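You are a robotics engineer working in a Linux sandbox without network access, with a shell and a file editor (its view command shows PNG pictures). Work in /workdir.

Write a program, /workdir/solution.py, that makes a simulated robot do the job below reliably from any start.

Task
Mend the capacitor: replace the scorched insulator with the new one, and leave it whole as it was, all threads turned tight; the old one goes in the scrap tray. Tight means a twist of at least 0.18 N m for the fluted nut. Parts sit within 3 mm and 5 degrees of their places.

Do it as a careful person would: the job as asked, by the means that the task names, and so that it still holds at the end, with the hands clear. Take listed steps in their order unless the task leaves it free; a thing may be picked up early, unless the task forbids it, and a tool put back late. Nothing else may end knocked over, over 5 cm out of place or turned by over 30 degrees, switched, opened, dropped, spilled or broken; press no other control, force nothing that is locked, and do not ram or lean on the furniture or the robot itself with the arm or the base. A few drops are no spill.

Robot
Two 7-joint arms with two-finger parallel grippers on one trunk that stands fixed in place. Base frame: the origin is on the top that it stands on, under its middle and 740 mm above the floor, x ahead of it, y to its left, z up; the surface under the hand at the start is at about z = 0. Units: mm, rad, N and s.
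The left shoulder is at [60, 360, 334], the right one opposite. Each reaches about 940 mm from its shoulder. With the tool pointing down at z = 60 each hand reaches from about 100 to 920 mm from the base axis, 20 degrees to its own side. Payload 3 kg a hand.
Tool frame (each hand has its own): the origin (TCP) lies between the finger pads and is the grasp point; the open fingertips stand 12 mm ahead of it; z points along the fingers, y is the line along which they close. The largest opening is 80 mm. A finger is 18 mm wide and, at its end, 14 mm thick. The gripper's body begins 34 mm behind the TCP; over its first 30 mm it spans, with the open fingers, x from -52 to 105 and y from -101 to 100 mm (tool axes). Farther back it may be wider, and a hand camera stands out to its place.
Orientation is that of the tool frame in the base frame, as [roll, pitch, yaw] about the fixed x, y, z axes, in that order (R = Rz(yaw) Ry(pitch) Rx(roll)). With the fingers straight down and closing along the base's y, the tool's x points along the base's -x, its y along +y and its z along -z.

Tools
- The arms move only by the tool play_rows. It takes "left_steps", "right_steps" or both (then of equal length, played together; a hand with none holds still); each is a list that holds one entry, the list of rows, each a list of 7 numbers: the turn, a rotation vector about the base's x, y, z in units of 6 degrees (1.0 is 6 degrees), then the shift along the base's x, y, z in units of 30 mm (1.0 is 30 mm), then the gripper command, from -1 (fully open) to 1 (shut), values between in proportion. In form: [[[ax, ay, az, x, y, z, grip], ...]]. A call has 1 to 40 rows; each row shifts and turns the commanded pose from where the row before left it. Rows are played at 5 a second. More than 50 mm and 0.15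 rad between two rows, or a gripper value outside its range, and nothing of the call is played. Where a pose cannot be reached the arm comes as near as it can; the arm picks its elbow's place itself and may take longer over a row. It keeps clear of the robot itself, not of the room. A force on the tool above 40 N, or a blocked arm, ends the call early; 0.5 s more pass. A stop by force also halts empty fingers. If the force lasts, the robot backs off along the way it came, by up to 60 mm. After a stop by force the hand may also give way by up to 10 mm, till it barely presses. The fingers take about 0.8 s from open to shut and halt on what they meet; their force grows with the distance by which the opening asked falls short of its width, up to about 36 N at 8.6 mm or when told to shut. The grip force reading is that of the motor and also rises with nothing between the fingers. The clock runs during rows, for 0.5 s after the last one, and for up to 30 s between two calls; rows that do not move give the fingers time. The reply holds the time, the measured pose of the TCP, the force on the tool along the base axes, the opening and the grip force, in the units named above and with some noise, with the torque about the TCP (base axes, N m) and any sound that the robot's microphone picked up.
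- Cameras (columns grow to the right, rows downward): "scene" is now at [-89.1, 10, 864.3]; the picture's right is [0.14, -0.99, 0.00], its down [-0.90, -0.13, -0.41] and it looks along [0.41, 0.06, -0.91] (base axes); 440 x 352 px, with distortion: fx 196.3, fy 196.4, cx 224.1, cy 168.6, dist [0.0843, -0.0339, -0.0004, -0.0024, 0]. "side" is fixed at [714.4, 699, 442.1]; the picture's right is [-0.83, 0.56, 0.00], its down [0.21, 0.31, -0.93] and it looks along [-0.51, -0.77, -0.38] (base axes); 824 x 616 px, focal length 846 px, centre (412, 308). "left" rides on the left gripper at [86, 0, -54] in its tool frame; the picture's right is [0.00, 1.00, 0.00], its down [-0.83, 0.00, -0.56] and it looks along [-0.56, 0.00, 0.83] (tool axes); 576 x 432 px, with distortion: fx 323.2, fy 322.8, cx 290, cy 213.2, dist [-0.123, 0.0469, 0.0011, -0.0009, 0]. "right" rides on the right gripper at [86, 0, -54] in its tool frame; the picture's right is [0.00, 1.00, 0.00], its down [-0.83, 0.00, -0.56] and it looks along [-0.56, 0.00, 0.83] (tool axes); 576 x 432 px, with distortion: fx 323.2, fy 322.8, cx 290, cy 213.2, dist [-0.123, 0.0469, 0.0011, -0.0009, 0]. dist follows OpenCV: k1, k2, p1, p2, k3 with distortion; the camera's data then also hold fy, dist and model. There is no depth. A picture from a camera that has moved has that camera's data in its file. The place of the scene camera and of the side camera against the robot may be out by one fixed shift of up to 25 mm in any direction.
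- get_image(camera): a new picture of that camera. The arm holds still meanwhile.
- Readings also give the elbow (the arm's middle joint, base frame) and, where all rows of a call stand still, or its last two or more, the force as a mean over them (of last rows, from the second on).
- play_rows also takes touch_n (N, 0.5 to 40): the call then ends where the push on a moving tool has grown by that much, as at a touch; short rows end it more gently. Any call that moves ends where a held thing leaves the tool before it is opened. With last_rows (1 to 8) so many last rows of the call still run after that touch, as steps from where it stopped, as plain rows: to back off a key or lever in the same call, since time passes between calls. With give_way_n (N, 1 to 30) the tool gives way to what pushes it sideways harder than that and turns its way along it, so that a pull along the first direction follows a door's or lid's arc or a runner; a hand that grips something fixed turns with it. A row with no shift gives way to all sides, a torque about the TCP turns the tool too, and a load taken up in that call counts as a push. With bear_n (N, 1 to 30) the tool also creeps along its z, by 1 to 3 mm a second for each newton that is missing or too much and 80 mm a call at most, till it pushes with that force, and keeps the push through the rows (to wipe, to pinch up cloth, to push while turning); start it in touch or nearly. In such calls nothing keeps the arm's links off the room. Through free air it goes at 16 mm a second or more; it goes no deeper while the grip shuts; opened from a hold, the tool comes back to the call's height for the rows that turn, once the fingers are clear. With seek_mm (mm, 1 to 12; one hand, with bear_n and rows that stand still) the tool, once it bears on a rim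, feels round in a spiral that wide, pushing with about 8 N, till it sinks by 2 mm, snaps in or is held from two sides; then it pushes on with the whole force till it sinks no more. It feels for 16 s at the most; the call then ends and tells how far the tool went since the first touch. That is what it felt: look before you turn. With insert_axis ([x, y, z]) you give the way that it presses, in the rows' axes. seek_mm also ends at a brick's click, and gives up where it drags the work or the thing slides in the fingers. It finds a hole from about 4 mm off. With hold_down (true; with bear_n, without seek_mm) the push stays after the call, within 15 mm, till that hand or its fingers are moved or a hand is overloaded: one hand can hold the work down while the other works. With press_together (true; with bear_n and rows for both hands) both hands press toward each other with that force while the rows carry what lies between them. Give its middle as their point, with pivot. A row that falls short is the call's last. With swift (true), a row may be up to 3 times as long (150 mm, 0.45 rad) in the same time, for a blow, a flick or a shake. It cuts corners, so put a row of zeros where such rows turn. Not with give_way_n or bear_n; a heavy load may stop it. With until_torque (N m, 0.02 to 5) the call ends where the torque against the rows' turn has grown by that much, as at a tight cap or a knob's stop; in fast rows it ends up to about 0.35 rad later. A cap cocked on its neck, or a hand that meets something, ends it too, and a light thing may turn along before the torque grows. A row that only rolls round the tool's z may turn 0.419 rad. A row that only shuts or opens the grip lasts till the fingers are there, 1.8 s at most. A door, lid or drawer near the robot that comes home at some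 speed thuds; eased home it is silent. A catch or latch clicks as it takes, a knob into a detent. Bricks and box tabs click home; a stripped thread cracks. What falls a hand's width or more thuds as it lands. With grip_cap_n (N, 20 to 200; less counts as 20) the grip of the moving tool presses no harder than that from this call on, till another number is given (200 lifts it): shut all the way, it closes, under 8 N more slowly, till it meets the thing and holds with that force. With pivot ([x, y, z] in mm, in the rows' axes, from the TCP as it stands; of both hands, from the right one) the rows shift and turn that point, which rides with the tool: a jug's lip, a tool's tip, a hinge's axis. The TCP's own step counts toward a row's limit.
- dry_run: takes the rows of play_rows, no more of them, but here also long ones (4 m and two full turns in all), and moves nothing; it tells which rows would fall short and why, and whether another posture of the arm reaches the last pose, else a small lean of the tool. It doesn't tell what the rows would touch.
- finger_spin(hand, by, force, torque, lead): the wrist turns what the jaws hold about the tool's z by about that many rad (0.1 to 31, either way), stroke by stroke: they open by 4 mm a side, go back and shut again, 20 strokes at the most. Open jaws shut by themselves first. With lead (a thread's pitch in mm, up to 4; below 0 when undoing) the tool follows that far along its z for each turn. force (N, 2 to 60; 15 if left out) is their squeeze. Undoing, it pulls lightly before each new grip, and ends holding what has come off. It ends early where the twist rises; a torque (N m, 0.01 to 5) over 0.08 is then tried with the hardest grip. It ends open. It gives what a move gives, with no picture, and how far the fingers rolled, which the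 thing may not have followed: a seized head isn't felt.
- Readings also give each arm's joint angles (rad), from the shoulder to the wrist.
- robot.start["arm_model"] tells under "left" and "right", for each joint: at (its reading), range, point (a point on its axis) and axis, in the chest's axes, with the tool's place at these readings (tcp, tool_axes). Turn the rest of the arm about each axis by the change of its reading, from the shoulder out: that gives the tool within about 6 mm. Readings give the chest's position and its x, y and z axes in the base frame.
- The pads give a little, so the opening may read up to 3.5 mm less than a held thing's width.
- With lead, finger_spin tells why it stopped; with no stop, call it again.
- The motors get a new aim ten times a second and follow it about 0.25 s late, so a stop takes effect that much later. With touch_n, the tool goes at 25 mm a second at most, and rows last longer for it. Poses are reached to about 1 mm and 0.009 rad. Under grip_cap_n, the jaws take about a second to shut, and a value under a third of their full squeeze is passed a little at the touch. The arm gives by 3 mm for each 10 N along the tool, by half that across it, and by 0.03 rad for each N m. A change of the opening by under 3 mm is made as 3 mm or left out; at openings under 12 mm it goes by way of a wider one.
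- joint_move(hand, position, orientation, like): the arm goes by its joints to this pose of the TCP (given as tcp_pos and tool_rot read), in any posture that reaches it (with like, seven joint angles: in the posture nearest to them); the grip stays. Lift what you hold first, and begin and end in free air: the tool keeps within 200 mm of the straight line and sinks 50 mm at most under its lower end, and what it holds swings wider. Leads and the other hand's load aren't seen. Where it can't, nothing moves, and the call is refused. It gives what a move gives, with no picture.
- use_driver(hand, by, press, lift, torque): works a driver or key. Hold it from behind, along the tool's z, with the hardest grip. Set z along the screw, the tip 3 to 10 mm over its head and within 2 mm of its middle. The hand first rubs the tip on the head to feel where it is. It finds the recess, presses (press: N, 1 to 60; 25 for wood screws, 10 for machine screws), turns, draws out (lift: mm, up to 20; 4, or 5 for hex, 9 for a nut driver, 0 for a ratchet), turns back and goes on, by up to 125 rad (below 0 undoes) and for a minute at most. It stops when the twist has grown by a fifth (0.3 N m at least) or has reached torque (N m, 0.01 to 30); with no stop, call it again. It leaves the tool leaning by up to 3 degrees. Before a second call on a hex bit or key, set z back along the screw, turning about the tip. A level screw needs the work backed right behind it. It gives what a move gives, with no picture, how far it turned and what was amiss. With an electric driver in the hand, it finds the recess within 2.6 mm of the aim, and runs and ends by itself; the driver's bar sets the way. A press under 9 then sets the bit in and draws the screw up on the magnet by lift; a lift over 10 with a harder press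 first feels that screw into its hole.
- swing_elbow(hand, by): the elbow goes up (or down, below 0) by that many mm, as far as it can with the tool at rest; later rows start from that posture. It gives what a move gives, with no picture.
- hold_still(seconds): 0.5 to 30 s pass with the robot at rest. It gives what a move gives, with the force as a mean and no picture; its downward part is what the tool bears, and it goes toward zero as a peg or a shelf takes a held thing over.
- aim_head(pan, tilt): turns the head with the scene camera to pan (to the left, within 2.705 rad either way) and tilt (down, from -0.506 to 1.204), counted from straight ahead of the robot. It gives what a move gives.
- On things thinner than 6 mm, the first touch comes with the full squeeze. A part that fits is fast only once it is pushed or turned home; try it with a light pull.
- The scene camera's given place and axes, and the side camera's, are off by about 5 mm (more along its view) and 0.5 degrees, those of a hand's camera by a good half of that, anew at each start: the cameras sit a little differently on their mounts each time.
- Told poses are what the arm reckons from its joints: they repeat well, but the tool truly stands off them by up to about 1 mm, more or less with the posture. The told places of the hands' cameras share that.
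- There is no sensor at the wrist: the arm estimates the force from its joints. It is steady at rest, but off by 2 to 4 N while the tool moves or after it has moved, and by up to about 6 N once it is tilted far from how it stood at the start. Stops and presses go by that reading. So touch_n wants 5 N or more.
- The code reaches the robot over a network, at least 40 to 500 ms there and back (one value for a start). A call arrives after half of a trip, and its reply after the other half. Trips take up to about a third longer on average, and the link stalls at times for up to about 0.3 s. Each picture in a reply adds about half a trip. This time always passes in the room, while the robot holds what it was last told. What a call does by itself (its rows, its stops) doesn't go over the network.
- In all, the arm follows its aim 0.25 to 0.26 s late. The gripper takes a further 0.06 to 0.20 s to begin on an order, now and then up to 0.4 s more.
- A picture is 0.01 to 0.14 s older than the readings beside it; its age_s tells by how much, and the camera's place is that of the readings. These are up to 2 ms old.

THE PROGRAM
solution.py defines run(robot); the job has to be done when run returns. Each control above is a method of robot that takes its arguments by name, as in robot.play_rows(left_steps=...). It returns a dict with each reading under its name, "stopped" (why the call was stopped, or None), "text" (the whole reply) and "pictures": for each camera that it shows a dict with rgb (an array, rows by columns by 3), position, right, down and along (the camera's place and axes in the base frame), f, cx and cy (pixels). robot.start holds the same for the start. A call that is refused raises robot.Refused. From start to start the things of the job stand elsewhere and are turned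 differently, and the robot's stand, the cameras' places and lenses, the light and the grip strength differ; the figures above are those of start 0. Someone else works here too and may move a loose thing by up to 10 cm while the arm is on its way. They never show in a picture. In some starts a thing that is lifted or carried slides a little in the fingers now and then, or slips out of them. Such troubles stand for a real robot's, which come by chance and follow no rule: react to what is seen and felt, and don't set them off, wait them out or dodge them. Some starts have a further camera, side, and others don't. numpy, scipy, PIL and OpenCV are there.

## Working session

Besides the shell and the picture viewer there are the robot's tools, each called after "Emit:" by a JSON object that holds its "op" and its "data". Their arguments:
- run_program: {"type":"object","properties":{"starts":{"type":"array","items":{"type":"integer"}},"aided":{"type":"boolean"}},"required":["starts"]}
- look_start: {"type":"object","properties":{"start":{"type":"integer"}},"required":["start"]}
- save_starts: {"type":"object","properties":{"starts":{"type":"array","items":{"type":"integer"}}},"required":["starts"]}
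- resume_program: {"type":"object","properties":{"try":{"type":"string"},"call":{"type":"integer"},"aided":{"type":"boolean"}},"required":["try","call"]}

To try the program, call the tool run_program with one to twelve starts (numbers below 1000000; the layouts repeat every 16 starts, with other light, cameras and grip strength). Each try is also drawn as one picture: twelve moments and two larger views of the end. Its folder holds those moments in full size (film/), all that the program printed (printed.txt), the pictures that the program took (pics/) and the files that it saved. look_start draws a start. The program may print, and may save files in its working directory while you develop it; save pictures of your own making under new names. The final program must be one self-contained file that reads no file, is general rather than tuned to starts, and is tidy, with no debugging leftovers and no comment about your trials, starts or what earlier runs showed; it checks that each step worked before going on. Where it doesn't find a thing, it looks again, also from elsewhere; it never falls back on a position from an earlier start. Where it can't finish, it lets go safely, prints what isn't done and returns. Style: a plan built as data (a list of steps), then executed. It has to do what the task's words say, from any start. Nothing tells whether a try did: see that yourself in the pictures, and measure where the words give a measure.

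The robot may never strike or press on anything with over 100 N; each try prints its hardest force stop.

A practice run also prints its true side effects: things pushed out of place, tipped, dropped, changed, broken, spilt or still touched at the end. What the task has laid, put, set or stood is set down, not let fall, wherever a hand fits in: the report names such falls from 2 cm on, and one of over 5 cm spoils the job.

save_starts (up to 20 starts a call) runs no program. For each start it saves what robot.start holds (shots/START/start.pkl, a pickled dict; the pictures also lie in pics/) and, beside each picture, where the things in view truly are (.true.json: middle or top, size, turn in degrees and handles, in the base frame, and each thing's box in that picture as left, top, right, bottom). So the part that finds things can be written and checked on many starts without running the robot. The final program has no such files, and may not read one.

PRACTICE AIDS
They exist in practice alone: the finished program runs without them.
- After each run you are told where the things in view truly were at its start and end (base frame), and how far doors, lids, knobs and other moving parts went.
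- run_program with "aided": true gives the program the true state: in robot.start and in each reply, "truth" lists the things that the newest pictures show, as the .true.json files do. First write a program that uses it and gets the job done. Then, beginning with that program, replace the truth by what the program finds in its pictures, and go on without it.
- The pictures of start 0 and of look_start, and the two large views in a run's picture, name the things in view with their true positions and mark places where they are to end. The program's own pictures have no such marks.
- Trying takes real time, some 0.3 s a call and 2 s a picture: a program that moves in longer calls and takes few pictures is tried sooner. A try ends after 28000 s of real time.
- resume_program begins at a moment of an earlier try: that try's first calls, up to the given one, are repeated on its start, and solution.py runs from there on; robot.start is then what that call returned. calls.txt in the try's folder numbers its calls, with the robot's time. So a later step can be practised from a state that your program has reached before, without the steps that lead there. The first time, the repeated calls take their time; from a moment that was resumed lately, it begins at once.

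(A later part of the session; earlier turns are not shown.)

```bash
cd /workdir; ls; wc -l src/*.py; cat build.py; cat src/a_vision.py
```

```text
build.py
dev
pics
runs
shots
solution.py
src
start0
  579 src/a_vision.py
  357 src/b_arm.py
  406 src/c_bench.py
  381 src/d_handling.py
  254 src/e_job.py
 1977 total
"""build.py [dev [NAME=value ...]]: joins src/*.py into solution.py; dev appends the logging harness."""
import sys,glob
s="\n\n".join(open(f).read() for f in sorted(glob.glob('/workdir/src/[a-z]_*.py')))
if sys.argv[1:2]==['dev']:
    s+="\n"+"\n".join(sys.argv[2:])+"\n"+"".join("_EXP_SRC=%r\n"%open(eval(a[5:])).read() for a in sys.argv[2:] if a.startswith("_EXP="))+open('/workdir/dev/harness.py').read()
open('/workdir/solution.py','w').write(s); compile(s,'solution.py','exec'); print(len(s.split('\n')),'lines')
import copy
import math
import re
from contextlib import contextmanager
from dataclasses import dataclass, replace
from functools import partial
from itertools import islice

import cv2
import numpy as np
from scipy.spatial.transform import Rotation

# ---------------------------------------------------------------- poses and frames
# Lengths are mm, angles rad. A pose is (x, y, z, yaw, pitch, roll), and its frame a 4 x 4 matrix.
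# The "hand frame" is the tool frame turned so that z points up and the hand camera looks along +x.

UP, TURN = np.eye(6)[2:4]
LEVEL = np.array([1, 1, 1, 1, 0, 0])
FLIP = np.diag([-1.0, 1.0, -1.0, 1.0])


def pose_at(x=0.0, y=0.0, z=0.0, yaw=0.0, pitch=0.0, roll=0.0):
    """A pose, or an array of poses."""
    return np.stack(np.broadcast_arrays(x, y, z, yaw, pitch, roll), -1).astype(float)


def at_height(pose, z):
    return pose + (z - pose[2]) * UP


def frame(poses):
    x, y, z, *angles = np.moveaxis(poses, -1, 0)
    (cy, cp, cr), (sy, sp, sr), nil = np.cos(angles), np.sin(angles), 0 * x
    return np.moveaxis(np.array([[cy * cp, cy * sp * sr - sy * cr, cy * sp * cr + sy * sr, x],
                                 [sy * cp, sy * sp * sr + cy * cr, sy * sp * cr - cy * sr, y],
                                 [-sp, cp * sr, cp * cr, z], [nil, nil, nil, nil + 1]]), (0, 1), (-2, -1))


def pose_from(m, near_yaw=0.0):
    """The pose of a frame, with the yaw wound as near to near_yaw as whole turns allow."""
    yaw = near_yaw + wrap(np.arctan2(m[..., 1, 0], m[..., 0, 0]) - near_yaw)
    return pose_at(*np.moveaxis(m[..., :3, 3], -1, 0), yaw,
                   -np.arcsin(m[..., 2, 0]), np.arctan2(m[..., 2, 1], m[..., 2, 2]))


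def compose(poses, offsets):
    """What lies at the offsets in the frames of the poses."""
    return pose_from(frame(poses) @ frame(offsets), poses[..., 3] + offsets[..., 3])


def relative(pose, others):
    """The offsets at which the other poses lie in the frame of the pose."""
    return pose_from(inverse(frame(pose)) @ frame(others), others[..., 3] - pose[3])


def apply(m, points):
    return np.asarray(points, float) @ m[:3, :3].T + m[:3, 3]


def spread_out(poses, points):
    """For each of the poses, where points (xy or xyz) lie that are given in its frame."""
    m, n = frame(poses), points.shape[1]
    return points @ m[..., :n, :n].swapaxes(-1, -2) + m[..., None, :n, 3]


def inverse(m):
    return np.linalg.inv(m)


def distance(a, b):
    """How far apart two points or poses are, as seen from above."""
    return np.linalg.norm(a[..., :2] - b[..., :2], axis=-1)


def mismatch(a, b):
    """How much two poses differ, with 0.01 rad counting as a millimetre."""
    return np.linalg.norm((a - b) * [1, 1, 1, 100, 100, 100], axis=-1)


def lattice(*axes):
    return np.stack(np.meshgrid(*axes, indexing="ij"), -1).reshape(-1, len(axes)).astype(float)


def ticks(low, high, step):
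    return np.linspace(low, high, math.ceil((high - low) / step) + 1)


def heading(angle):
    return np.array([np.cos(angle), np.sin(angle)])


def wrap(angle, period=2 * math.pi):
    return (angle + period / 2) % period - period / 2


def hand_frame(reading, side):
    return frame(pose_at(*reading[side + "_tcp_pos"], *reading[side + "_tool_rot"][::-1])) @ FLIP


def camera_frame(picture):
    m = np.eye(4)
    m[:3] = np.column_stack([picture[key] for key in ("right", "down", "along", "position")])
    m[:3, :3] = Rotation.from_matrix(m[:3, :3]).as_matrix()
    return m


# ---------------------------------------------------------------- solids

def line(a, b, step=3.0):
    """Points along a straight edge, with its direction at each."""
    a, b = np.array(a, float), np.array(b, float)
    length = np.linalg.norm(b - a)
    n = int(np.clip(length / step, 2, 60))
    return np.hstack([a + np.outer((np.arange(n) + 0.5) / n, b - a), np.tile((b - a) / length, (n, 1))])


def arc(x, y, z, radius, middle=0.0, half=math.pi):
    """Points along a level arc, with its direction at each."""
    n = max(3, int(half * max(radius, 8) / 1.2))
    a = middle + half * (2 * (np.arange(n) + 0.5) / n - 1)
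    c, s = np.cos(a), np.sin(a)
    return np.column_stack([x + radius * c, y + radius * s, np.full(n, z), -s, c, np.zeros(n)])


def crossing(start, step, low, high):
    """The stretch of t over which start + t * step lies between low and high."""
    step = np.where(np.abs(step) < 1e-9, 1e-9, step)
    a, b = (low - start) / step, (high - start) / step
    return np.minimum(a, b), np.maximum(a, b)


@dataclass(frozen=True)
class Box:
    length: float
    width: float
    bottom: float
    top: float
    x: float = 0.0
    y: float = 0.0
    bevel: float = 0.0

    def edges(self, eye):
        if eye[2] < self.bottom:
            return replace(self, bottom=-self.top, top=-self.bottom).edges(eye * [1, 1, -1]) * np.tile([1, 1, -1], 2)
        corners = np.array([[1, -1], [1, 1], [-1, 1], [-1, -1]]) * [self.length / 2, self.width / 2] + [self.x, self.y]
        found = []
        for k, (a, b) in enumerate(zip(corners, np.roll(corners, -1, 0))):
            out = heading(k * math.pi / 2)
            slant = (eye[:2] - a) @ out / max(eye[2] - self.top, 1.0)
            levels = [(self.bevel, self.top) if slant < -1 else (0.0, self.top - self.bevel)]
            if slant * (self.top - self.bottom) > 0.012 * np.linalg.norm(eye - [*(a + b) / 2, self.top]):
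                levels.append((0.0, self.bottom + self.bevel))
            found += [line([*a - inset * out, z], [*b - inset * out, z]) for inset, z in levels]
        return np.vstack(found)

    def hides(self, points, eye):
        half = np.array([self.length, self.width]) / 2 + 1.0
        low, high = [*([self.x, self.y] - half), self.bottom], [*([self.x, self.y] + half), self.top]
        near, far = crossing(points, eye - points, np.array(low), np.array(high))
        return np.maximum(near.max(1), 1e-3) < np.minimum(far.min(1), 1.0)

    def heights(self, xy, margin):
        inside = (np.abs(xy - [self.x, self.y]) < np.array([self.length, self.width]) / 2 + margin).all(-1)
        return np.where(inside, self.top, -np.inf)


class Tub(Box):
    """A box with thin walls that is open at the top."""

    def heights(self, xy, margin):
        return np.where(np.isfinite(super().heights(xy, -3 - margin)), TRAY_FLOOR, super().heights(xy, margin))


@dataclass(frozen=True)
class Peg:
    radius: float
    bottom: float
    top: float
    x: float = 0.0
    y: float = 0.0
    bevel: float = 0.0

    def edges(self, eye):
        away = np.array([self.x, self.y]) - eye[:2]
        middle, top = math.atan2(away[1], away[0]), self.top - self.bevel
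        if np.linalg.norm(away) * (top - self.bottom) < 0.01 * eye[2] ** 2 or np.linalg.norm(away) < 1.5 * self.radius:
            return arc(self.x, self.y, top, self.radius)
        half = math.acos(self.radius / np.linalg.norm(away))
        found = [arc(self.x, self.y, top, self.radius, middle, math.pi - half),
                 arc(self.x, self.y, self.bottom, self.radius, middle + math.pi, half)]
        for side in (-half, half):
            foot = np.array([self.x, self.y]) - self.radius * heading(middle + side)
            found.append(line([*foot, self.bottom], [*foot, top], 1.2))
        return np.vstack(found)

    def hides(self, points, eye):
        step = eye - points
        near, far = crossing(points[:, 2], step[:, 2], self.bottom, self.top)
        near, far = np.maximum(near, 1e-3), np.minimum(far, 1.0)
        offset = points[:, :2] - [self.x, self.y]
        t = np.clip(-(offset * step[:, :2]).sum(1) / ((step[:, :2] ** 2).sum(1) + 1e-9), near, far)
        return (near < far) & (np.linalg.norm(offset + t[:, None] * step[:, :2], axis=1) < self.radius + 1.0)

    def heights(self, xy, margin):
        return np.where(np.linalg.norm(xy - [self.x, self.y], axis=-1) < self.radius + margin, self.top, -np.inf)


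@dataclass(frozen=True)
class Ring:
    """The rim of a hole, or a round mark."""
    radius: float
    top: float
    x: float = 0.0
    y: float = 0.0

    def edges(self, eye):
        return arc(self.x, self.y, self.top, self.radius)

    def hides(self, points, eye):
        return np.zeros(len(points), bool)


@dataclass(frozen=True)
class Easel:
    """A sheet that leans back from y = foot, on a stand that reaches as far behind the origin."""
    length: float
    foot: float
    slope: float
    top: float

    def edges(self, eye):
        x, back = self.length / 2, self.foot + (self.top - 4) / self.slope
        corners = [(-x, self.foot, 4), (x, self.foot, 4), (x, back, self.top), (-x, back, self.top)]
        return np.vstack([line(a, b) for a, b in zip(corners, corners[1:] + corners[:1])])

    def hides(self, points, eye):
        start, end = (self.slope * (p[..., 1] - self.foot) - p[..., 2] for p in (points, eye))
        met = points + (start / (start - end + 1e-9))[:, None] * (eye - points)
        return (start * end < 0) & (np.abs(met[:, 0]) < self.length / 2 + 5) & (met[:, 2] < self.top)

    def heights(self, xy, margin):
        inside = (np.abs(xy) < np.array([self.length / 2, -self.foot]) + margin).all(-1)
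        return np.where(inside, np.clip(self.slope * (xy[..., 1] + margin - self.foot), 10, self.top), -np.inf)


def bodies(solids):
    return [solid for solid in solids if not isinstance(solid, Ring)]


def fingers(opening):
    """The two fingers in the hand frame."""
    pads = [Box(20, 17, -13, 14, 0, side * (opening / 2 + 8)) for side in (-1, 1)]
    return pads + [Box(24, 45, 10, 50, 0, side * (opening / 2 + 27)) for side in (-1, 1)]


# ---------------------------------------------------------------- pictures

class View:
    """One picture of a hand camera, with the pose of the hand, what stands in its way and its colour cast."""

    def __init__(self, picture, hand, mount, screens=(), cast=0.0):
        self.hand, self.mount, self.screens = hand, mount, screens
        self.from_base = inverse(hand @ mount)
        self.focal = np.array([picture["f"], picture.get("fy", picture["f"])])
        self.centre = np.array([picture["cx"], picture["cy"]])
        self.dist = np.resize(np.append(picture.get("dist", []), np.zeros(5)), 5)
        self.image = cv2.GaussianBlur(picture["rgb"].astype(np.float32), (0, 0), 0.7)
        self.log = np.log(cv2.GaussianBlur(self.image, (0, 0), 1.0) + 10) - cast
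        self.size = np.array(self.image.shape[1::-1])

    def screened_by(self, screens):
        """The same view with more screens: pairs of a frame (in the hand frame) and solids."""
        view = copy.copy(self)
        view.screens = [*self.screens, *screens]
        return view

    def project(self, points):
        """Pixels of points that are given in the camera's frame, and which of them are in the picture."""
        x, y = (points[..., k] / np.maximum(points[..., 2], 1.0) for k in (0, 1))
        k1, k2, p1, p2, k3 = self.dist
        r2 = np.minimum(x * x + y * y, 2.5)
        gain = 1 + r2 * (k1 + r2 * (k2 + r2 * k3))
        pixels = np.stack([x * gain + 2 * p1 * x * y + p2 * (r2 + 2 * x * x),
                           y * gain + 2 * p2 * x * y + p1 * (r2 + 2 * y * y)], -1) * self.focal + self.centre
        return pixels, (points[..., 2] > 1) & (r2 < 2.5) & ((pixels > 3) & (pixels < self.size - 4)).all(-1)

    def screened(self, points):
        """Which points (camera frame) the screens hide."""
        hidden = np.zeros(len(points), bool)
        for pose, solids in self.screens:
            m = inverse(pose) @ self.mount
            local = np.asfortranarray(apply(m, points))
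            for solid in solids:
                hidden |= solid.hides(local, m[:3, 3])
        return hidden

    def colours(self, points):
        """The log colours at those of the points (camera frame) that are to be seen."""
        pixels, seen = self.project(points)
        column, row = np.rint(pixels[seen & ~self.screened(points)]).astype(int).T
        return self.log[row, column]

    def outline(self, solids, to_camera):
        """The visible edge points of the solids: places, pixels and normals in the picture."""
        eye = inverse(to_camera)[:3, 3]
        found = []
        for solid in solids:
            edges = solid.edges(eye)
            for other in solids:
                if other is not solid:
                    edges = edges[~other.hides(edges[:, :3], eye)]
            found.append(edges)
        edges = np.vstack(found)
        points = apply(to_camera, edges[:, :3])
        pixels, inside = self.project(points)
        along = self.project(apply(to_camera, edges[:, :3] + 0.5 * edges[:, 3:]))[0] - pixels
        along /= np.linalg.norm(along, axis=1, keepdims=True) + 1e-9
        keep = inside & ~self.screened(points)
        return edges[keep, :3], pixels[keep], (along[:, ::-1] * [1, -1])[keep]

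    def steepness(self, pixels, normals, offsets):
        """How fast the colour changes across each edge point, at the given offsets along its normal."""
        if not len(pixels):
            return np.zeros((0, len(offsets)))
        change = 0
        for sideways in (-1.5, 0, 1.5):
            at = (pixels + sideways * normals[:, ::-1] * [1, -1])[:, None] + offsets[:, None] * normals[:, None]
            ahead, behind = (cv2.remap(self.image, (at + d * normals[:, None]).astype(np.float32), None,
                                       cv2.INTER_CUBIC, borderMode=cv2.BORDER_REPLICATE) for d in (0.5, -0.5))
            change = change + (ahead - behind) / 3
        return np.linalg.norm(change, axis=2)

    def nearest_edges(self, pixels, normals, span):
        """For each point the offset of the likeliest edge within span pixels, and a weight for it."""
        offsets = np.arange(-span - 0.5, span + 0.75, 0.5)
        steep = self.steepness(pixels, normals, offsets)
        left, mid, right = steep[:, :-2], steep[:, 1:-1], steep[:, 2:]
        clear = np.clip((mid - 1.5) / 6, 0, 1) * ((mid >= left) & (mid > right))
        best = (clear * np.minimum(mid, 25) ** 0.7 * np.exp(-(offsets[1:-1] / span) ** 2)).argmax(1)
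        left, mid, right, clear = (a[np.arange(len(best)), best] for a in (left, mid, right, clear))
        return offsets[1 + best] + 0.25 * (right - left) / np.maximum(2 * mid - left - right, 1e-6) * (clear > 0), clear


def colour_cast(view, opening):
    """The log colour, against its green, that light and camera give to the grey of the fingers."""
    spots = lattice([-10], [side * (opening / 2 + out) for side in (-1, 1) for out in (8, 11, 14)], (15, 18, 21))
    grey = np.median(view.colours(apply(inverse(view.mount), spots)), 0)
    return grey - grey[1]


def fit(views, solids, to_camera, start, spread, spans=(6, 3, 2, 2)):
    """Fit the edges of the solids to the pictures.

    to_camera(x, view) is their frame for the parameters x, which begin at start and are known to about spread;
    the first two are level shifts. Returns the support, from 0 to 1, and the parameters. The support is the share
    of the visible edges that the pictures bear out, with lengthwise and crosswise edges counting alike.
    """
    steps = np.diag(spread)[np.flatnonzero(spread)]
    moved = np.zeros(len(steps))
    for span in spans:
        x, matches, weights, slack = start + moved @ steps, [], [], []
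        for view in views:
            m = to_camera(x, view)
            points, pixels, normals = view.outline(solids, m)
            offsets, clear = view.nearest_edges(pixels, normals, span)
            matches.append((view, points, pixels + offsets[:, None] * normals, normals))
            weights.append(clear)
            slack.append(np.clip(0.6 * view.focal[0] / apply(m, points)[:, 2], 1.0, 1.8))
        weights = np.concatenate(weights)
        if len(weights) < 12:
            return 0.0, x

        def misses(values):
            return np.concatenate([((view.project(apply(to_camera(values, view), points))[0] - seen) * normals).sum(1)
                                   for view, points, seen, normals in matches])

        miss = misses(x)
        slopes = np.column_stack([(misses(x + 0.01 * step) - miss) * 100 for step in steps])
        change = np.zeros(len(steps))
        for scale in (span / 2, span / 3, span / 4, span / 4):
            weighted = slopes.T * weights / (1 + ((miss + slopes @ change) / scale) ** 2)
            change = -np.linalg.solve(weighted @ slopes + np.eye(len(steps)), weighted @ miss + moved)
        moved += change
    x = start + moved @ steps
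    shifts = slopes[:, :2] / (np.linalg.norm(slopes[:, :2], axis=1, keepdims=True) + 1e-9)
    borne = shifts[(np.abs(misses(x)) < np.concatenate(slack)) & (weights > 0.2)]
    return math.sqrt(max(np.linalg.det(borne.T @ borne), 0) / np.linalg.det(shifts.T @ shifts + np.eye(2))), x


def best_fits(views, solids, to_camera, starts, spread):
    """The fits from the most promising of the starts, the best first."""
    if len(starts) > 5:
        starts = sorted(starts, key=lambda start: -fit(views, solids, to_camera, start, spread, (6,))[0])[:5]
    return sorted((fit(views, solids, to_camera, start, spread) for start in starts), key=lambda found: -found[0])


def on_table(pose, view):
    return view.from_base @ frame(pose)


def in_hand(pose, view):
    return inverse(view.mount) @ frame(pose)


def level_map(view, values, xs, ys, z):
    """A picture's values laid onto the level z; NaN where that place isn't seen."""
    grid = np.stack([*np.meshgrid(xs, ys, indexing="ij"), np.full((len(xs), len(ys)), z)], -1)
    points = apply(view.from_base, grid.reshape(-1, 3))
    pixels, seen = view.project(points)
    seen[seen] = ~view.screened(points[seen])
    laid = cv2.remap(values, pixels.reshape(len(xs), len(ys), 2).astype(np.float32), None, cv2.INTER_LINEAR)
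    laid[~seen.reshape(len(xs), len(ys))] = np.nan
    return laid


def search(views, kind, centre, reach, yaws, grain):
    """The poses around centre, the best first, at which an outline stands out in the kind's tint."""
    cell = grain / 2
    steps = int(reach / grain)
    border = int((np.hypot(*kind.border[:, :2].T).max() + grain) / cell) + 2
    xs, ys = centre[:2, None] + cell * np.arange(-2 * steps - border, 2 * steps + border + 1)
    places = np.stack(np.meshgrid(xs[border:-border:2], ys[border:-border:2], indexing="ij"), -1)
    maps = {z: np.array([level_map(view, view.log @ np.float32(kind.tint), xs, ys, centre[2] + z) for view in views])
            for z in np.unique(kind.border[:, 4:])}
    to_eyes = np.float32([inverse(view.from_base)[:2, 3] - places for view in views])

    def at(z, offset):
        i, j = border + np.round(offset / cell).astype(int)
        return maps[z][:, i:i + 4 * steps + 1:2, j:j + 4 * steps + 1:2]

    scores = []
    for yaw in yaws:
        turn = frame(yaw * TURN)[:2, :2]
        total = seen = 0
        for x, y, nx, ny, facing_z, averted_z in kind.border:
            point, out = turn @ [x, y], turn @ [nx, ny]
            contrast = at(averted_z, point - grain * out) - at(averted_z, point + grain * out)
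            if facing_z != averted_z:
                contrast = np.where(to_eyes @ np.float32(out) > point @ out,
                                    at(facing_z, point - grain * out) - at(facing_z, point + grain * out), contrast)
            total = total + np.nansum(np.clip(contrast, -1, 1), 0)
            seen = seen + np.isfinite(contrast).sum(0)
        scores.append(total / (seen + 0.3 * len(kind.border)))
    scores = np.array(scores)
    best_yaw, scores = scores.argmax(0), scores.max(0)
    while scores.max() > 0.15:
        index = np.unravel_index(scores.argmax(), scores.shape)
        yield pose_at(*places[index], centre[2], yaws[best_yaw[index]])
        scores[distance(places, places[index]) < 4 * grain] = 0


def bare_table(views, xs, ys, sure_places):
    """Where the pictures show bare table: smooth, of the table's hue, and joined to the sure places."""
    bare = np.zeros((len(xs), len(ys)), bool)
    sure = tuple(np.abs(axis[:, None] - sure_places[:, k]).argmin(0) for k, axis in enumerate((xs, ys)))
    for view in views:
        grey = view.log.mean(2)
        rough = np.hypot(cv2.Sobel(grey, cv2.CV_32F, 1, 0), cv2.Sobel(grey, cv2.CV_32F, 0, 1)) / 8
        layers = np.dstack([cv2.dilate(rough, np.ones((3, 3))), cv2.blur(view.log - grey[..., None], (5, 5))])
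        laid = level_map(view, layers, xs, ys, 0.0)
        if np.isfinite(laid[sure][:, 0]).sum() < 10:
            continue
        hue = np.nanmedian(laid[sure], 0)[1:]
        smooth = (laid[..., 0] < 0.03) & (np.linalg.norm(laid[..., 1:] - hue, axis=2) < 0.08)
        smooth = cv2.morphologyEx(smooth.astype(np.uint8), cv2.MORPH_OPEN, np.ones((3, 3)))
        labels = cv2.connectedComponents(smooth, connectivity=4)[1]
        votes = np.bincount(labels[sure], minlength=labels.max() + 1)
        bare |= (labels > 0) & (votes[labels] >= 3)
    return bare


# ---------------------------------------------------------------- the things of the job
# Each has its origin under its middle and x along its length.

@dataclass(frozen=True)
class Grip:
    width: float        # between the shut jaws
    height: float       # of the TCP over the thing's underside
    opening: float      # of the jaws on the way there
    play: float = 0.0   # how far from the middle the jaws may take it; 0 if they take it by a round part
    spare: float = 0.0  # how much deeper they go where it overhangs what it lies on


@dataclass(frozen=True, eq=False)
class Kind:
    length: float
    width: float
    height: float
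    solids: tuple
    border: np.ndarray       # outline points: x, y, outward normal, height if that side is seen, height if not
    tint: tuple              # weights of log red, green, blue under which that outline stands out by about 1
    hue: tuple               # log of red and of blue over green just inside that outline, less the colour cast
    grip: Grip = None
    palest: float = 0.4      # the share of that hue that glare leaves at the least
    sure: float = 0.55       # the support from which a fit is believed
    grain: float = 6.0       # step of the search for it
    period: float = math.pi  # the turn after which it looks the same; 0 if round


def oblong_border(length, width, bottom, top):
    sides = [(length * t, s * width / 2, 0, s, bottom, top) for t in np.linspace(-0.44, 0.44, 8) for s in (-1, 1)]
    ends = [(s * length / 2, width * t, s, 0, bottom, top) for t in np.linspace(-0.3, 0.3, 5) for s in (-1, 1)]
    return np.array(sides + ends, float)


def round_border(radius, bottom, top):
    return np.array([(*radius * heading(a), *heading(a), bottom, top) for a in np.arange(16) * math.pi / 8])


def easel_border(easel):
    foot = [(x, easel.foot, 0, -1, 4, 4) for x in np.linspace(-0.45, 0.45, 12) * easel.length]
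    sides = [(s * easel.length / 2, easel.foot + z / easel.slope, s, 0, z + 4, z + 4)
             for z in (20, 50, 80, 120, 160, 200) for s in (-1, 1)]
    return np.array(foot + sides, float)


def holes(radius, top):
    return tuple(Ring(radius, top, x) for x in STUDS)


STUDS = (-50.0, 50.0)
STUD_TOP = 92.0
THREAD_LENGTH = 7.0
PITCH = 1.25
REST_HEIGHT = 22.0
TRAY_FLOOR = 4.0
BASE_TOP = 14.0
EASEL = Easel(420, -96, 1.73, 264)

CHASSIS = Kind(220, 110, STUD_TOP,
               (Box(220, 110, 0, BASE_TOP, bevel=2), Box(140, 40, 42, 48, bevel=0.5),
                *(Ring(3.3, 16.5, x, y) for x in (-95, 95) for y in (-40, 40)),
                *(Peg(4, 48, STUD_TOP, x, bevel=1.2) for x in STUDS)),
               oblong_border(220, 110, 2, 12), (-2.5, 0, 2.5), (-0.33, 0.28))
CAPACITOR_GRIPS = (Grip(28, 72.8, 40, 15), Grip(14, 83.5, 30))   # by the bridge, by the post
NEW_INSULATOR = Kind(176, 54, 5, (Box(176, 54, 0, 5), *holes(5, 5)), oblong_border(176, 54, 5, 5),
                     (1, 1, 1), (0.02, -0.02), Grip(54, 11.7, 78, 60, spare=8))
OLD_INSULATOR = replace(NEW_INSULATOR, tint=(1, 2.5, -2), hue=(0.12, -0.2), palest=0.85)
TERMINAL_PLATE = Kind(140, 40, 38, (Box(140, 40, 0, 6, bevel=0.5), Peg(7, 6, 38, bevel=1), *holes(5, 6)),
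                      round_border(7, 8, 37), (1, 1, -2), (0.21, -0.82), Grip(14, 20, 30), grain=4)
BRIDGE = Kind(132, 28, 10, (Box(132, 28, 0, 10, bevel=0.3), Ring(8, 10), *holes(5, 10)),
              oblong_border(132, 28, 0, 10), (2.5, -1, -2), (0.3, -0.16), Grip(28, 13.8, 40, 45))
NUT = Kind(26, 26, 14, (Peg(12.15, 3, 14, bevel=0.3), Ring(4.2, 14)), round_border(12.2, 3, 14),
           (-0.7, -0.7, -0.7), (0.01, 0.01), Grip(24.5, 14, 38), grain=4, period=0)
TRAY = Kind(240, 110, 35, (Tub(238, 108, 0, 35, bevel=1),), oblong_border(240, 110, 0, 35),
            (1.4, -0.7, -0.7), (1.15, 0.05), sure=0.5)
LEAFLET = Kind(420, 193, 265, (EASEL,), easel_border(EASEL), (1.6, 1, 0.4), (0.04, -0.05),
               grain=9, period=2 * math.pi)


def has_hue(views, kind, pose):
    """Whether enough is to be seen of a thing at this pose, and of its kind's hue, however washed out by glare."""
    rim = np.column_stack([kind.border[:, :2] - 4 * kind.border[:, 2:4], kind.border[:, 5]])
    colours = [view.colours(apply(on_table(pose, view), rim)) for view in views]
    if max(map(len, colours)) < 0.4 * len(rim):
        return False
    hues = np.vstack(colours) @ [[1, 0], [-1, -1], [0, 1]]
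    shades = np.outer(np.linspace(kind.palest, 1.3, 20), kind.hue)
    return (distance(hues[:, None], shades).min(1) < 0.1).mean() > 0.4


def leeway(kind, doubt):
    """How far a fit may move a thing of this kind from where it begins."""
    if not kind.period:
        return pose_at(kind.grain, kind.grain, 0.05 * doubt ** 2)
    return pose_at(kind.grain, kind.grain, doubt, 1.6 * kind.grain / kind.length)


def likely_poses(views, kind, middle, reach, allowed):
    """Allowed level poses, at the height of middle and within reach of it, at which the views suggest such a thing."""
    is_round = np.ptp(np.hypot(*kind.border[:, :2].T)) < 1
    notch = 1.6 * kind.grain / kind.length
    turns = np.arange(-kind.period / 2, kind.period / 2, notch) if kind.period else np.zeros(1)
    coarse, fine = (np.zeros(1), np.zeros(1)) if is_round else (turns, notch * np.linspace(-1, 1, 7))
    rough = islice(filter(allowed, search(views, kind, middle, reach, middle[3] + coarse, kind.grain)), 25)
    poses = (next(search(views, kind, pose, 1.7 * kind.grain, pose[3] + fine, kind.grain / 2.5), pose)
             for pose in rough)
    return [pose + turn * TURN for pose in islice((pose for pose in poses if has_hue(views, kind, pose)), 5)
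            for turn in (turns[::2] if is_round else [0])]
```

```bash
cd /workdir; cat src/b_arm.py
```

```text
# ---------------------------------------------------------------- the arms
# A place is a pose of the hand frame. Its yaw is not wrapped, as it stands for how far the wrist is wound.

class Setback(Exception):
    """Something went wrong that another go at the step may mend."""


@dataclass(eq=False)
class Thing:
    name: str
    kind: Kind
    seat: tuple = None         # x and z of its place on the chassis
    mounted: bool = False
    lift: float = 0.0          # how far above its seat it stands on the studs
    tilt: float = 0.0          # the pitch at which it has jammed on them
    pose: np.ndarray = None    # where it was last seen or left
    lost: bool = False         # whether it fell from there and has not been seen since
    fell: bool = False         # whether it lies as it fell
    berth: np.ndarray = None   # the pose on the table that is kept free for it


PARKING_AZIMUTH, PARKING_RADIUS, PARKING_HEIGHT = 2.3, 620.0, 400.0   # of the left hand, about its own base
FLANGE = np.array([[0.0, 0.0, 207.0]])
# Balls that hold the hand (x, y, z, radius), and points under the forearm, from the flange with x away from the base.
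BALLS = np.array([(0, 79, 85, 40), (0, -79, 85, 40), (-82, 0, 85, 40), (0, 0, 109, 72), (0, 0, 210, 61)], float)
FOREARM = np.array([(x, y, z) for x, z in ((50, -60), (0, -60), (-50, -57), (-100, -57), (-150, -57), (-220, -17),
                                           (-300, -7)) for y in (-55, 0, 55)], float)


def pillars_about(parked):
    """Upright rods with round ends (x, y, bottom, top, radius) that hold the parked arm and the mast."""
    base, hub = parked.shoulder[:2], 80 * heading(parked.sense * parked.joints[0] + math.pi / 2)
    return np.array([(*base, 0, 146, 89), (*base, 0, 700, 68), (*base + hub, 330, 408, 59), (*base - hub, 330, 408, 59),
                     (0, 0, 0, 6, 76), (-60, 0, 0, 900, 45)])


def paced(path, pace, turn_pace):
    """The path cut into equal rows of at most pace mm and turn_pace rad."""
    path = np.array(path)
    shifts, turns = np.linalg.norm(np.diff(path, axis=0).reshape(-1, 2, 3), axis=2).T
    done = np.concatenate([[0], np.cumsum(np.maximum(shifts / pace, turns / turn_pace) + 1e-6)])
    return [*np.column_stack([np.interp(ticks(0, done[-1], 1)[1:], done, column) for column in path.T])]


def hand_underside(opening):
    """Points on the underside of the empty hand."""
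    fingers_at = [lattice((-9, 0, 9), (-opening / 2 - out, opening / 2 + out), [z])
                  for out, z in ((0, -12), (14, -12), (20, 16), (26, 24))]
    return np.vstack([lattice(ticks(-32, 32, 11), ticks(-101, 101, 12), [33]),
                      lattice(ticks(-105, 53, 11), ticks(-30, 30, 12), [41]), *fingers_at])


def footprint(kind, margin=0.0):
    """Points on the underside of a thing."""
    return lattice(*(ticks(-size / 2 - margin, size / 2 + margin, 12) for size in (kind.length, kind.width)), [0])


def fingertips(opening):
    return lattice((-9, 9), (-opening / 2 - 7, opening / 2 + 7), [-12])


def tip_depth(lean):
    """How far the fingertips reach below the TCP when the hand leans by so much."""
    return 12 * np.cos(lean) + 9 * np.abs(np.sin(lean))


class Arm:
    def __init__(self, robot, side):
        start, model = robot.start, robot.start["arm_model"][side]
        self.robot, self.side, self.reading = robot, side, start
        self.shoulder = np.add(start["chest position"], model["point"][0])
        self.sense = model["axis"][0][2]
        self.wrist_range = model["range"][6]
        self.pillars = []
        self.mount = inverse(hand_frame(start, side)) @ camera_frame(start["pictures"][side])
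        self.doubt = 8.0     # how far off the camera's mount may be
        self.opening = self.width
        self.cast = colour_cast(View(start["pictures"][side], hand_frame(start, side), self.mount), self.width)
        self.load = None     # the thing in the fingers
        self.hold = None     # its pose in the hand frame
        self.take_bearings()

    # what the arm knows of itself

    @property
    def width(self):
        return self.reading[self.side + "_width"]

    @property
    def joints(self):
        return self.reading[self.side + "_joint angles"]

    @property
    def place(self):
        hand = hand_frame(self.reading, self.side)
        return pose_from(hand, self.azimuth(hand[:3, 3]) - self.sense * self.joints[6])

    def take_bearings(self):
        """Go on from the measured pose. The aim that the robot holds is the goal plus a small trim."""
        self.aim, self.goal, self.trim = self.place, self.place, np.zeros(6)

    def azimuth(self, points):
        return np.arctan2(points[..., 1] - self.shoulder[1], points[..., 0] - self.shoulder[0])

    def flanges(self, places):
        """For each place the level pose at the flange whose x points away from the arm's base."""
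        points = spread_out(places, FLANGE)[..., 0, :]
        return pose_at(*np.moveaxis(points, -1, 0), self.azimuth(points))

    def balls(self):
        """Balls that hold the hand and the long edges of its load."""
        if not self.load:
            return BALLS
        length, width = self.load.kind.length, self.load.kind.width
        edges = spread_out(self.hold, lattice(ticks(-length / 2, length / 2, 44), (-width / 2, width / 2), [0]))
        return np.vstack([BALLS, np.insert(edges, 3, 6.0, axis=1)])

    def clearance(self, places, rise=0.0):
        """By how many mm the places, and all up to rise above them, are in range and clear of the robot itself."""
        if rise:
            return np.min([self.clearance(places + z * UP) for z in ticks(0, rise, 50)], 0)
        balls = self.balls()
        flanges, centres = self.flanges(places), spread_out(places, balls[:, :3])
        axis, outward = frame(places)[..., :3, 2], frame(flanges)[..., :3, 0]
        outward = outward - axis * (axis * outward).sum(-1, keepdims=True)
        wrist = flanges[..., :3] - 88 * outward / np.linalg.norm(outward, axis=-1, keepdims=True)
        stretch = np.linalg.norm(wrist - self.shoulder, axis=-1)
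        winding = self.sense * (flanges[..., 3] - places[..., 3])
        gaps = [stretch - 209, 700 - stretch, 1000 * (winding - self.wrist_range[0] - 0.25),
                1000 * (self.wrist_range[1] - 0.25 - winding)]
        for pillar in self.pillars:
            beyond = centres[..., 2] - np.clip(centres[..., 2], *pillar[2:4])
            gaps.append((np.hypot(distance(centres, pillar), beyond) - balls[:, 3] - pillar[4]).min(-1))
        return np.min(gaps, 0)

    def underside(self):
        """Points on the underside of the hand and of its load."""
        if not self.load:
            return hand_underside(max(self.opening, self.width))
        kind = self.load.kind
        return np.vstack([hand_underside(kind.grip.width), spread_out(self.hold, footprint(kind))])

    def places_for(self, poses):
        """The places of the hand that put its load at these poses."""
        return compose(poses, relative(self.hold, np.zeros(6)))

    def lowered_to(self, level, places):
        """The places, each at the height at which the load, or else the fingertips, touch the level."""
        lowest = spread_out(places, self.underside())[..., 2].min(-1)
        return places + (level - lowest)[..., None] * UP

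    def load_pose(self):
        return compose(self.place, self.hold)

    def curve(self, start, end, bow=0.0, turn_from=0.0, turn_till=1.0):
        """A path that sweeps about the arm's own base, bowed outward by a share of its length."""
        polar = [[distance(place, self.shoulder), self.azimuth(place), place[2]] for place in (start, end)]
        t, (radius, azimuth, z) = np.linspace(0, 1, 60), np.linspace(*polar, 60).T
        radius = radius + bow * distance(start, end) * np.sin(math.pi * t)
        angles = [np.interp(t, [turn_from, turn_till], ends) for ends in zip(start[3:], end[3:])]
        return pose_at(*self.shoulder[:2, None] + radius * heading(azimuth), z, *angles)

    def in_the_open(self, place):
        """The place, moved so far from the rest of the robot that the hand can turn there as it likes."""
        xy = place[:2]
        for *centre, radius in [(*self.shoulder[:2], 190), *self.pillars[:, [0, 1, 4]]] * 3:
            xy = centre + (xy - centre) * max(1, (radius + 130) / np.linalg.norm(xy - centre))
        return np.array([*xy, *place[2:]])

    def ways_to(self, goal):
        """Some paths to the goal, the plainest first; the last goes by way of the open."""
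        ways = [self.curve(self.goal, goal, bow, *timing) for bow in (0, -0.15, 0.15, -0.35)
                for timing in ((0, 1), (0, 0.5), (0.5, 1))]
        out, back = self.in_the_open(self.goal), self.in_the_open(goal)
        detour = [self.in_the_open(place) for place in self.curve(out, back)[1:-1:2]]
        return np.array([*ways, [*np.linspace(self.goal, out, 15), *detour, *np.linspace(back, goal, 16)]])

    # moving

    def rows(self, aims):
        rows, grip = [], float(np.clip(1 - self.opening / 40, -1, 1))
        frames = frame(np.array([self.aim, *aims]))
        for old, new in zip(frames, frames[1:]):
            turn = Rotation.from_matrix(new[:3, :3] @ old[:3, :3].T).as_rotvec(degrees=True)
            rows.append([*map(float, turn / 6), *map(float, (new - old)[:3, 3] / 30), grip])
        return {self.side + "_steps": [rows]}

    def rows_in_reach(self, places):
        """How many of the places, taken in turn, the robot expects to reach."""
        short = re.search(r"fall short: row (\d+)", self.robot.dry_run(**self.rows(places))["text"])
        return int(short.group(1)) - 1 if short else len(places)

    def play(self, places, **options):
        """Play a row for each place. Returns whether a touch ended the rows."""
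        for first in range(0, len(places), 40):
            goals = np.array(places[first:first + 40])
            self.reading = self.robot.play_rows(**self.rows(goals + self.trim), **options)
            self.aim, self.goal = goals[-1] + self.trim, goals[-1]
            stopped, text = self.reading["stopped"], self.reading["text"]
            touched = bool(stopped) and "touch_n" in options and "the force on the tool" in text
            short = "out of reach" in text and mismatch(self.place, self.goal) > 4
            if touched and "as much as was asked" in text:
                self.aim[2] = self.goal[2] = self.place[2]
                self.trim[2] = 0.0
            elif stopped or "out of reach" in text:
                self.take_bearings()
            self.check_load()
            if touched:
                return True
            if stopped or short:
                raise Setback(f"the {self.side} arm was stopped: {stopped or 'out of reach'}")
        return False

    def check_load(self):
        if self.load and (abs(self.width - self.load.kind.grip.width) > 5 or "left the tool" in self.reading["text"]):
            thing = self.forget_load()
            thing.lost = thing.fell = True
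            self.set_jaws(max(thing.kind.grip.width, self.width) + 12)
            raise Setback(f"the {thing.name} slipped out of the fingers")

    def follow(self, *path, pace=28.0):
        """Follow a path through free air, and come to rest. Where the arm falls short, it backs off a little."""
        def back_off():
            reached = mismatch(np.array(way), self.place).argmin()
            self.play(paced([self.goal, *way[max(reached - 2, 0):reached + 1][::-1]], pace, 0.14))

        way, self.trim = [self.goal, *paced([self.goal, *path], pace, 0.14)], np.zeros(6)
        try:
            self.play(way[1:] + [path[-1]] * 2)
        except Setback:
            if "out of reach" in self.reading["text"]:
                back_off()
            raise
        if mismatch(self.place, self.goal) > 6:
            back_off()
            self.play([self.goal] * 2)
            if mismatch(self.place, self.goal) > 6:
                self.take_bearings()
            raise Setback(f"the {self.side} arm fell short of its goal")

    def settle(self, place, within=0.5):
        """Go to a place nearby, and trim away what the arm misses it by."""
        if np.abs(place - self.goal).max() > 0.001:
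            self.play(paced([self.goal, place], 5.0, 0.05))
        for _ in range(2):
            miss = (place - self.place) * [0.8, 0.8, 0.8, 0.5, 0, 0]
            if np.linalg.norm(miss * [1, 1, 0.7, 50, 0, 0]) < within:
                break
            self.trim = np.clip(self.trim + miss, -pose_at(3, 3, 3, 0.01), pose_at(3, 3, 3, 0.01))
            self.play([place])

    def feel(self, z, pace=5.0, force=8.0):
        """Go straight up or down to z. Returns whether the hand met something on the way."""
        return self.play(paced([self.goal, at_height(self.goal, z)], pace, 1), touch_n=force)

    def bear_down(self, z, sure=-math.inf):
        """Go down to z at most. Returns whether the hand met something: below sure, or twice at one height."""
        for _ in range(5):
            before = self.place[2]
            if not self.feel(z, pace=1.5, force=6.5):
                return False
            if self.place[2] < sure or self.place[2] > before - 0.7:
                break
        return True

    def touch_down(self, z):
        """Go down till the hand bears on something, which is expected at z. Returns how far above z it stopped."""
        if self.goal[2] > z + 9:
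            self.feel(z + 7)
        self.bear_down(z - 9, sure=z + 1.2)
        return self.place[2] - z

    def ease_off(self, rise=0.8):
        """Stop pushing on what the hand touches, and rise just clear of it."""
        self.trim = np.zeros(6)
        self.play([pose_at(*self.place[:3], *self.goal[3:]) + rise * UP] * 2)

    def push(self, shift):
        """Push level by the shift, or till that takes force, and draw back a little."""
        if self.play(paced([self.goal, self.goal + shift], 4, 1), touch_n=15):
            self.take_bearings()
        self.play([self.goal - 4 * shift / np.linalg.norm(shift)])

    def seek(self):
        """Bear on a rim and feel round till the load sinks in."""
        self.reading = self.robot.play_rows(**self.rows([self.aim] * 3), bear_n=8, seek_mm=5)
        self.take_bearings()
        self.check_load()

    def roll(self, yaw, rise=0.0):
        """Roll about the fingers' axis to the yaw, rising a little as a thread would have it."""
        start = self.goal * LEVEL
        self.play([start, *paced([start, start + rise * UP + (yaw - start[3]) * TURN], 5.0, 0.4)])

    def spin(self, angle, torque):
        """Let the wrist screw a nut on by the angle. Returns how far it rolled, if the twist rose to the torque."""
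        axis = self.goal[:2]
        self.reading = self.robot.finger_spin(hand=self.side, by=float(angle), force=30, torque=torque, lead=PITCH)
        self.take_bearings()
        self.opening, self.goal[:2] = self.width, axis
        rolled = re.search(r"fingers rolled: (-?[\d.]+)", self.reading["text"])
        return abs(float(rolled.group(1))) if rolled and "rose to the torque" in self.reading["text"] else None

    def set_jaws(self, opening):
        self.opening = min(opening, 80.0)
        self.reading = self.robot.play_rows(**self.rows([self.aim]))
        if self.reading["stopped"]:
            self.take_bearings()

    def straighten(self, tolerance=0.45):
        """Bring the elbow back into the plane of shoulder and hand, if it has wandered off. Needs free air."""
        joints, azimuth = self.joints, self.flanges(self.goal)[3]
        if abs(joints[2]) < tolerance:
            return
        like = [self.sense * azimuth, joints[1], 0, joints[3], 0, joints[5], self.sense * (azimuth - self.goal[3])]
        try:
            self.reading = self.robot.joint_move(
                hand=self.side, position=self.goal[:3].tolist(), like=[float(angle) for angle in like],
                orientation=pose_from(frame(self.goal) @ FLIP)[:2:-1].tolist())
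        except self.robot.Refused:
            return
        self.aim, self.trim = self.goal.copy(), np.zeros(6)
        if self.reading["stopped"]:
            self.take_bearings()
        self.check_load()

    # holding and seeing

    def shut_on(self, thing):
        for _ in range(2):
            self.set_jaws(0.0)
            if -3 < self.width - thing.kind.grip.width < 1.6:
                return
        self.set_jaws(max(thing.kind.grip.opening, self.width + 8))
        raise Setback(f"the jaws did not shut on the {thing.name}")

    def take_up(self, thing):
        """Note that the shut jaws now bear the thing; they have drawn it into their middle and square to them."""
        place, pose = self.place, thing.pose
        if not thing.kind.period:
            pose = compose(pose, (place[3] - pose[3]) * TURN)
        self.load, self.hold = thing, relative(place, pose) * [1, 0, 1, 1, 1, 0]
        self.hold[3] = wrap(math.pi * round(self.hold[3] / math.pi) if thing.kind.grip.play else self.hold[3])
        thing.mounted = thing.fell = False

    def forget_load(self):
        thing, thing.pose = self.load, self.load_pose() * LEVEL
        self.load = None
        return thing

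    def let_go(self, gap=14.0):
        self.set_jaws(self.forget_load().kind.grip.width + gap)

    def look(self):
        picture = self.robot.get_image(camera=self.side)["pictures"][self.side]
        screens = [(np.eye(4), fingers(self.width))]
        return View(picture, hand_frame(self.reading, self.side), self.mount, screens, self.cast)
```

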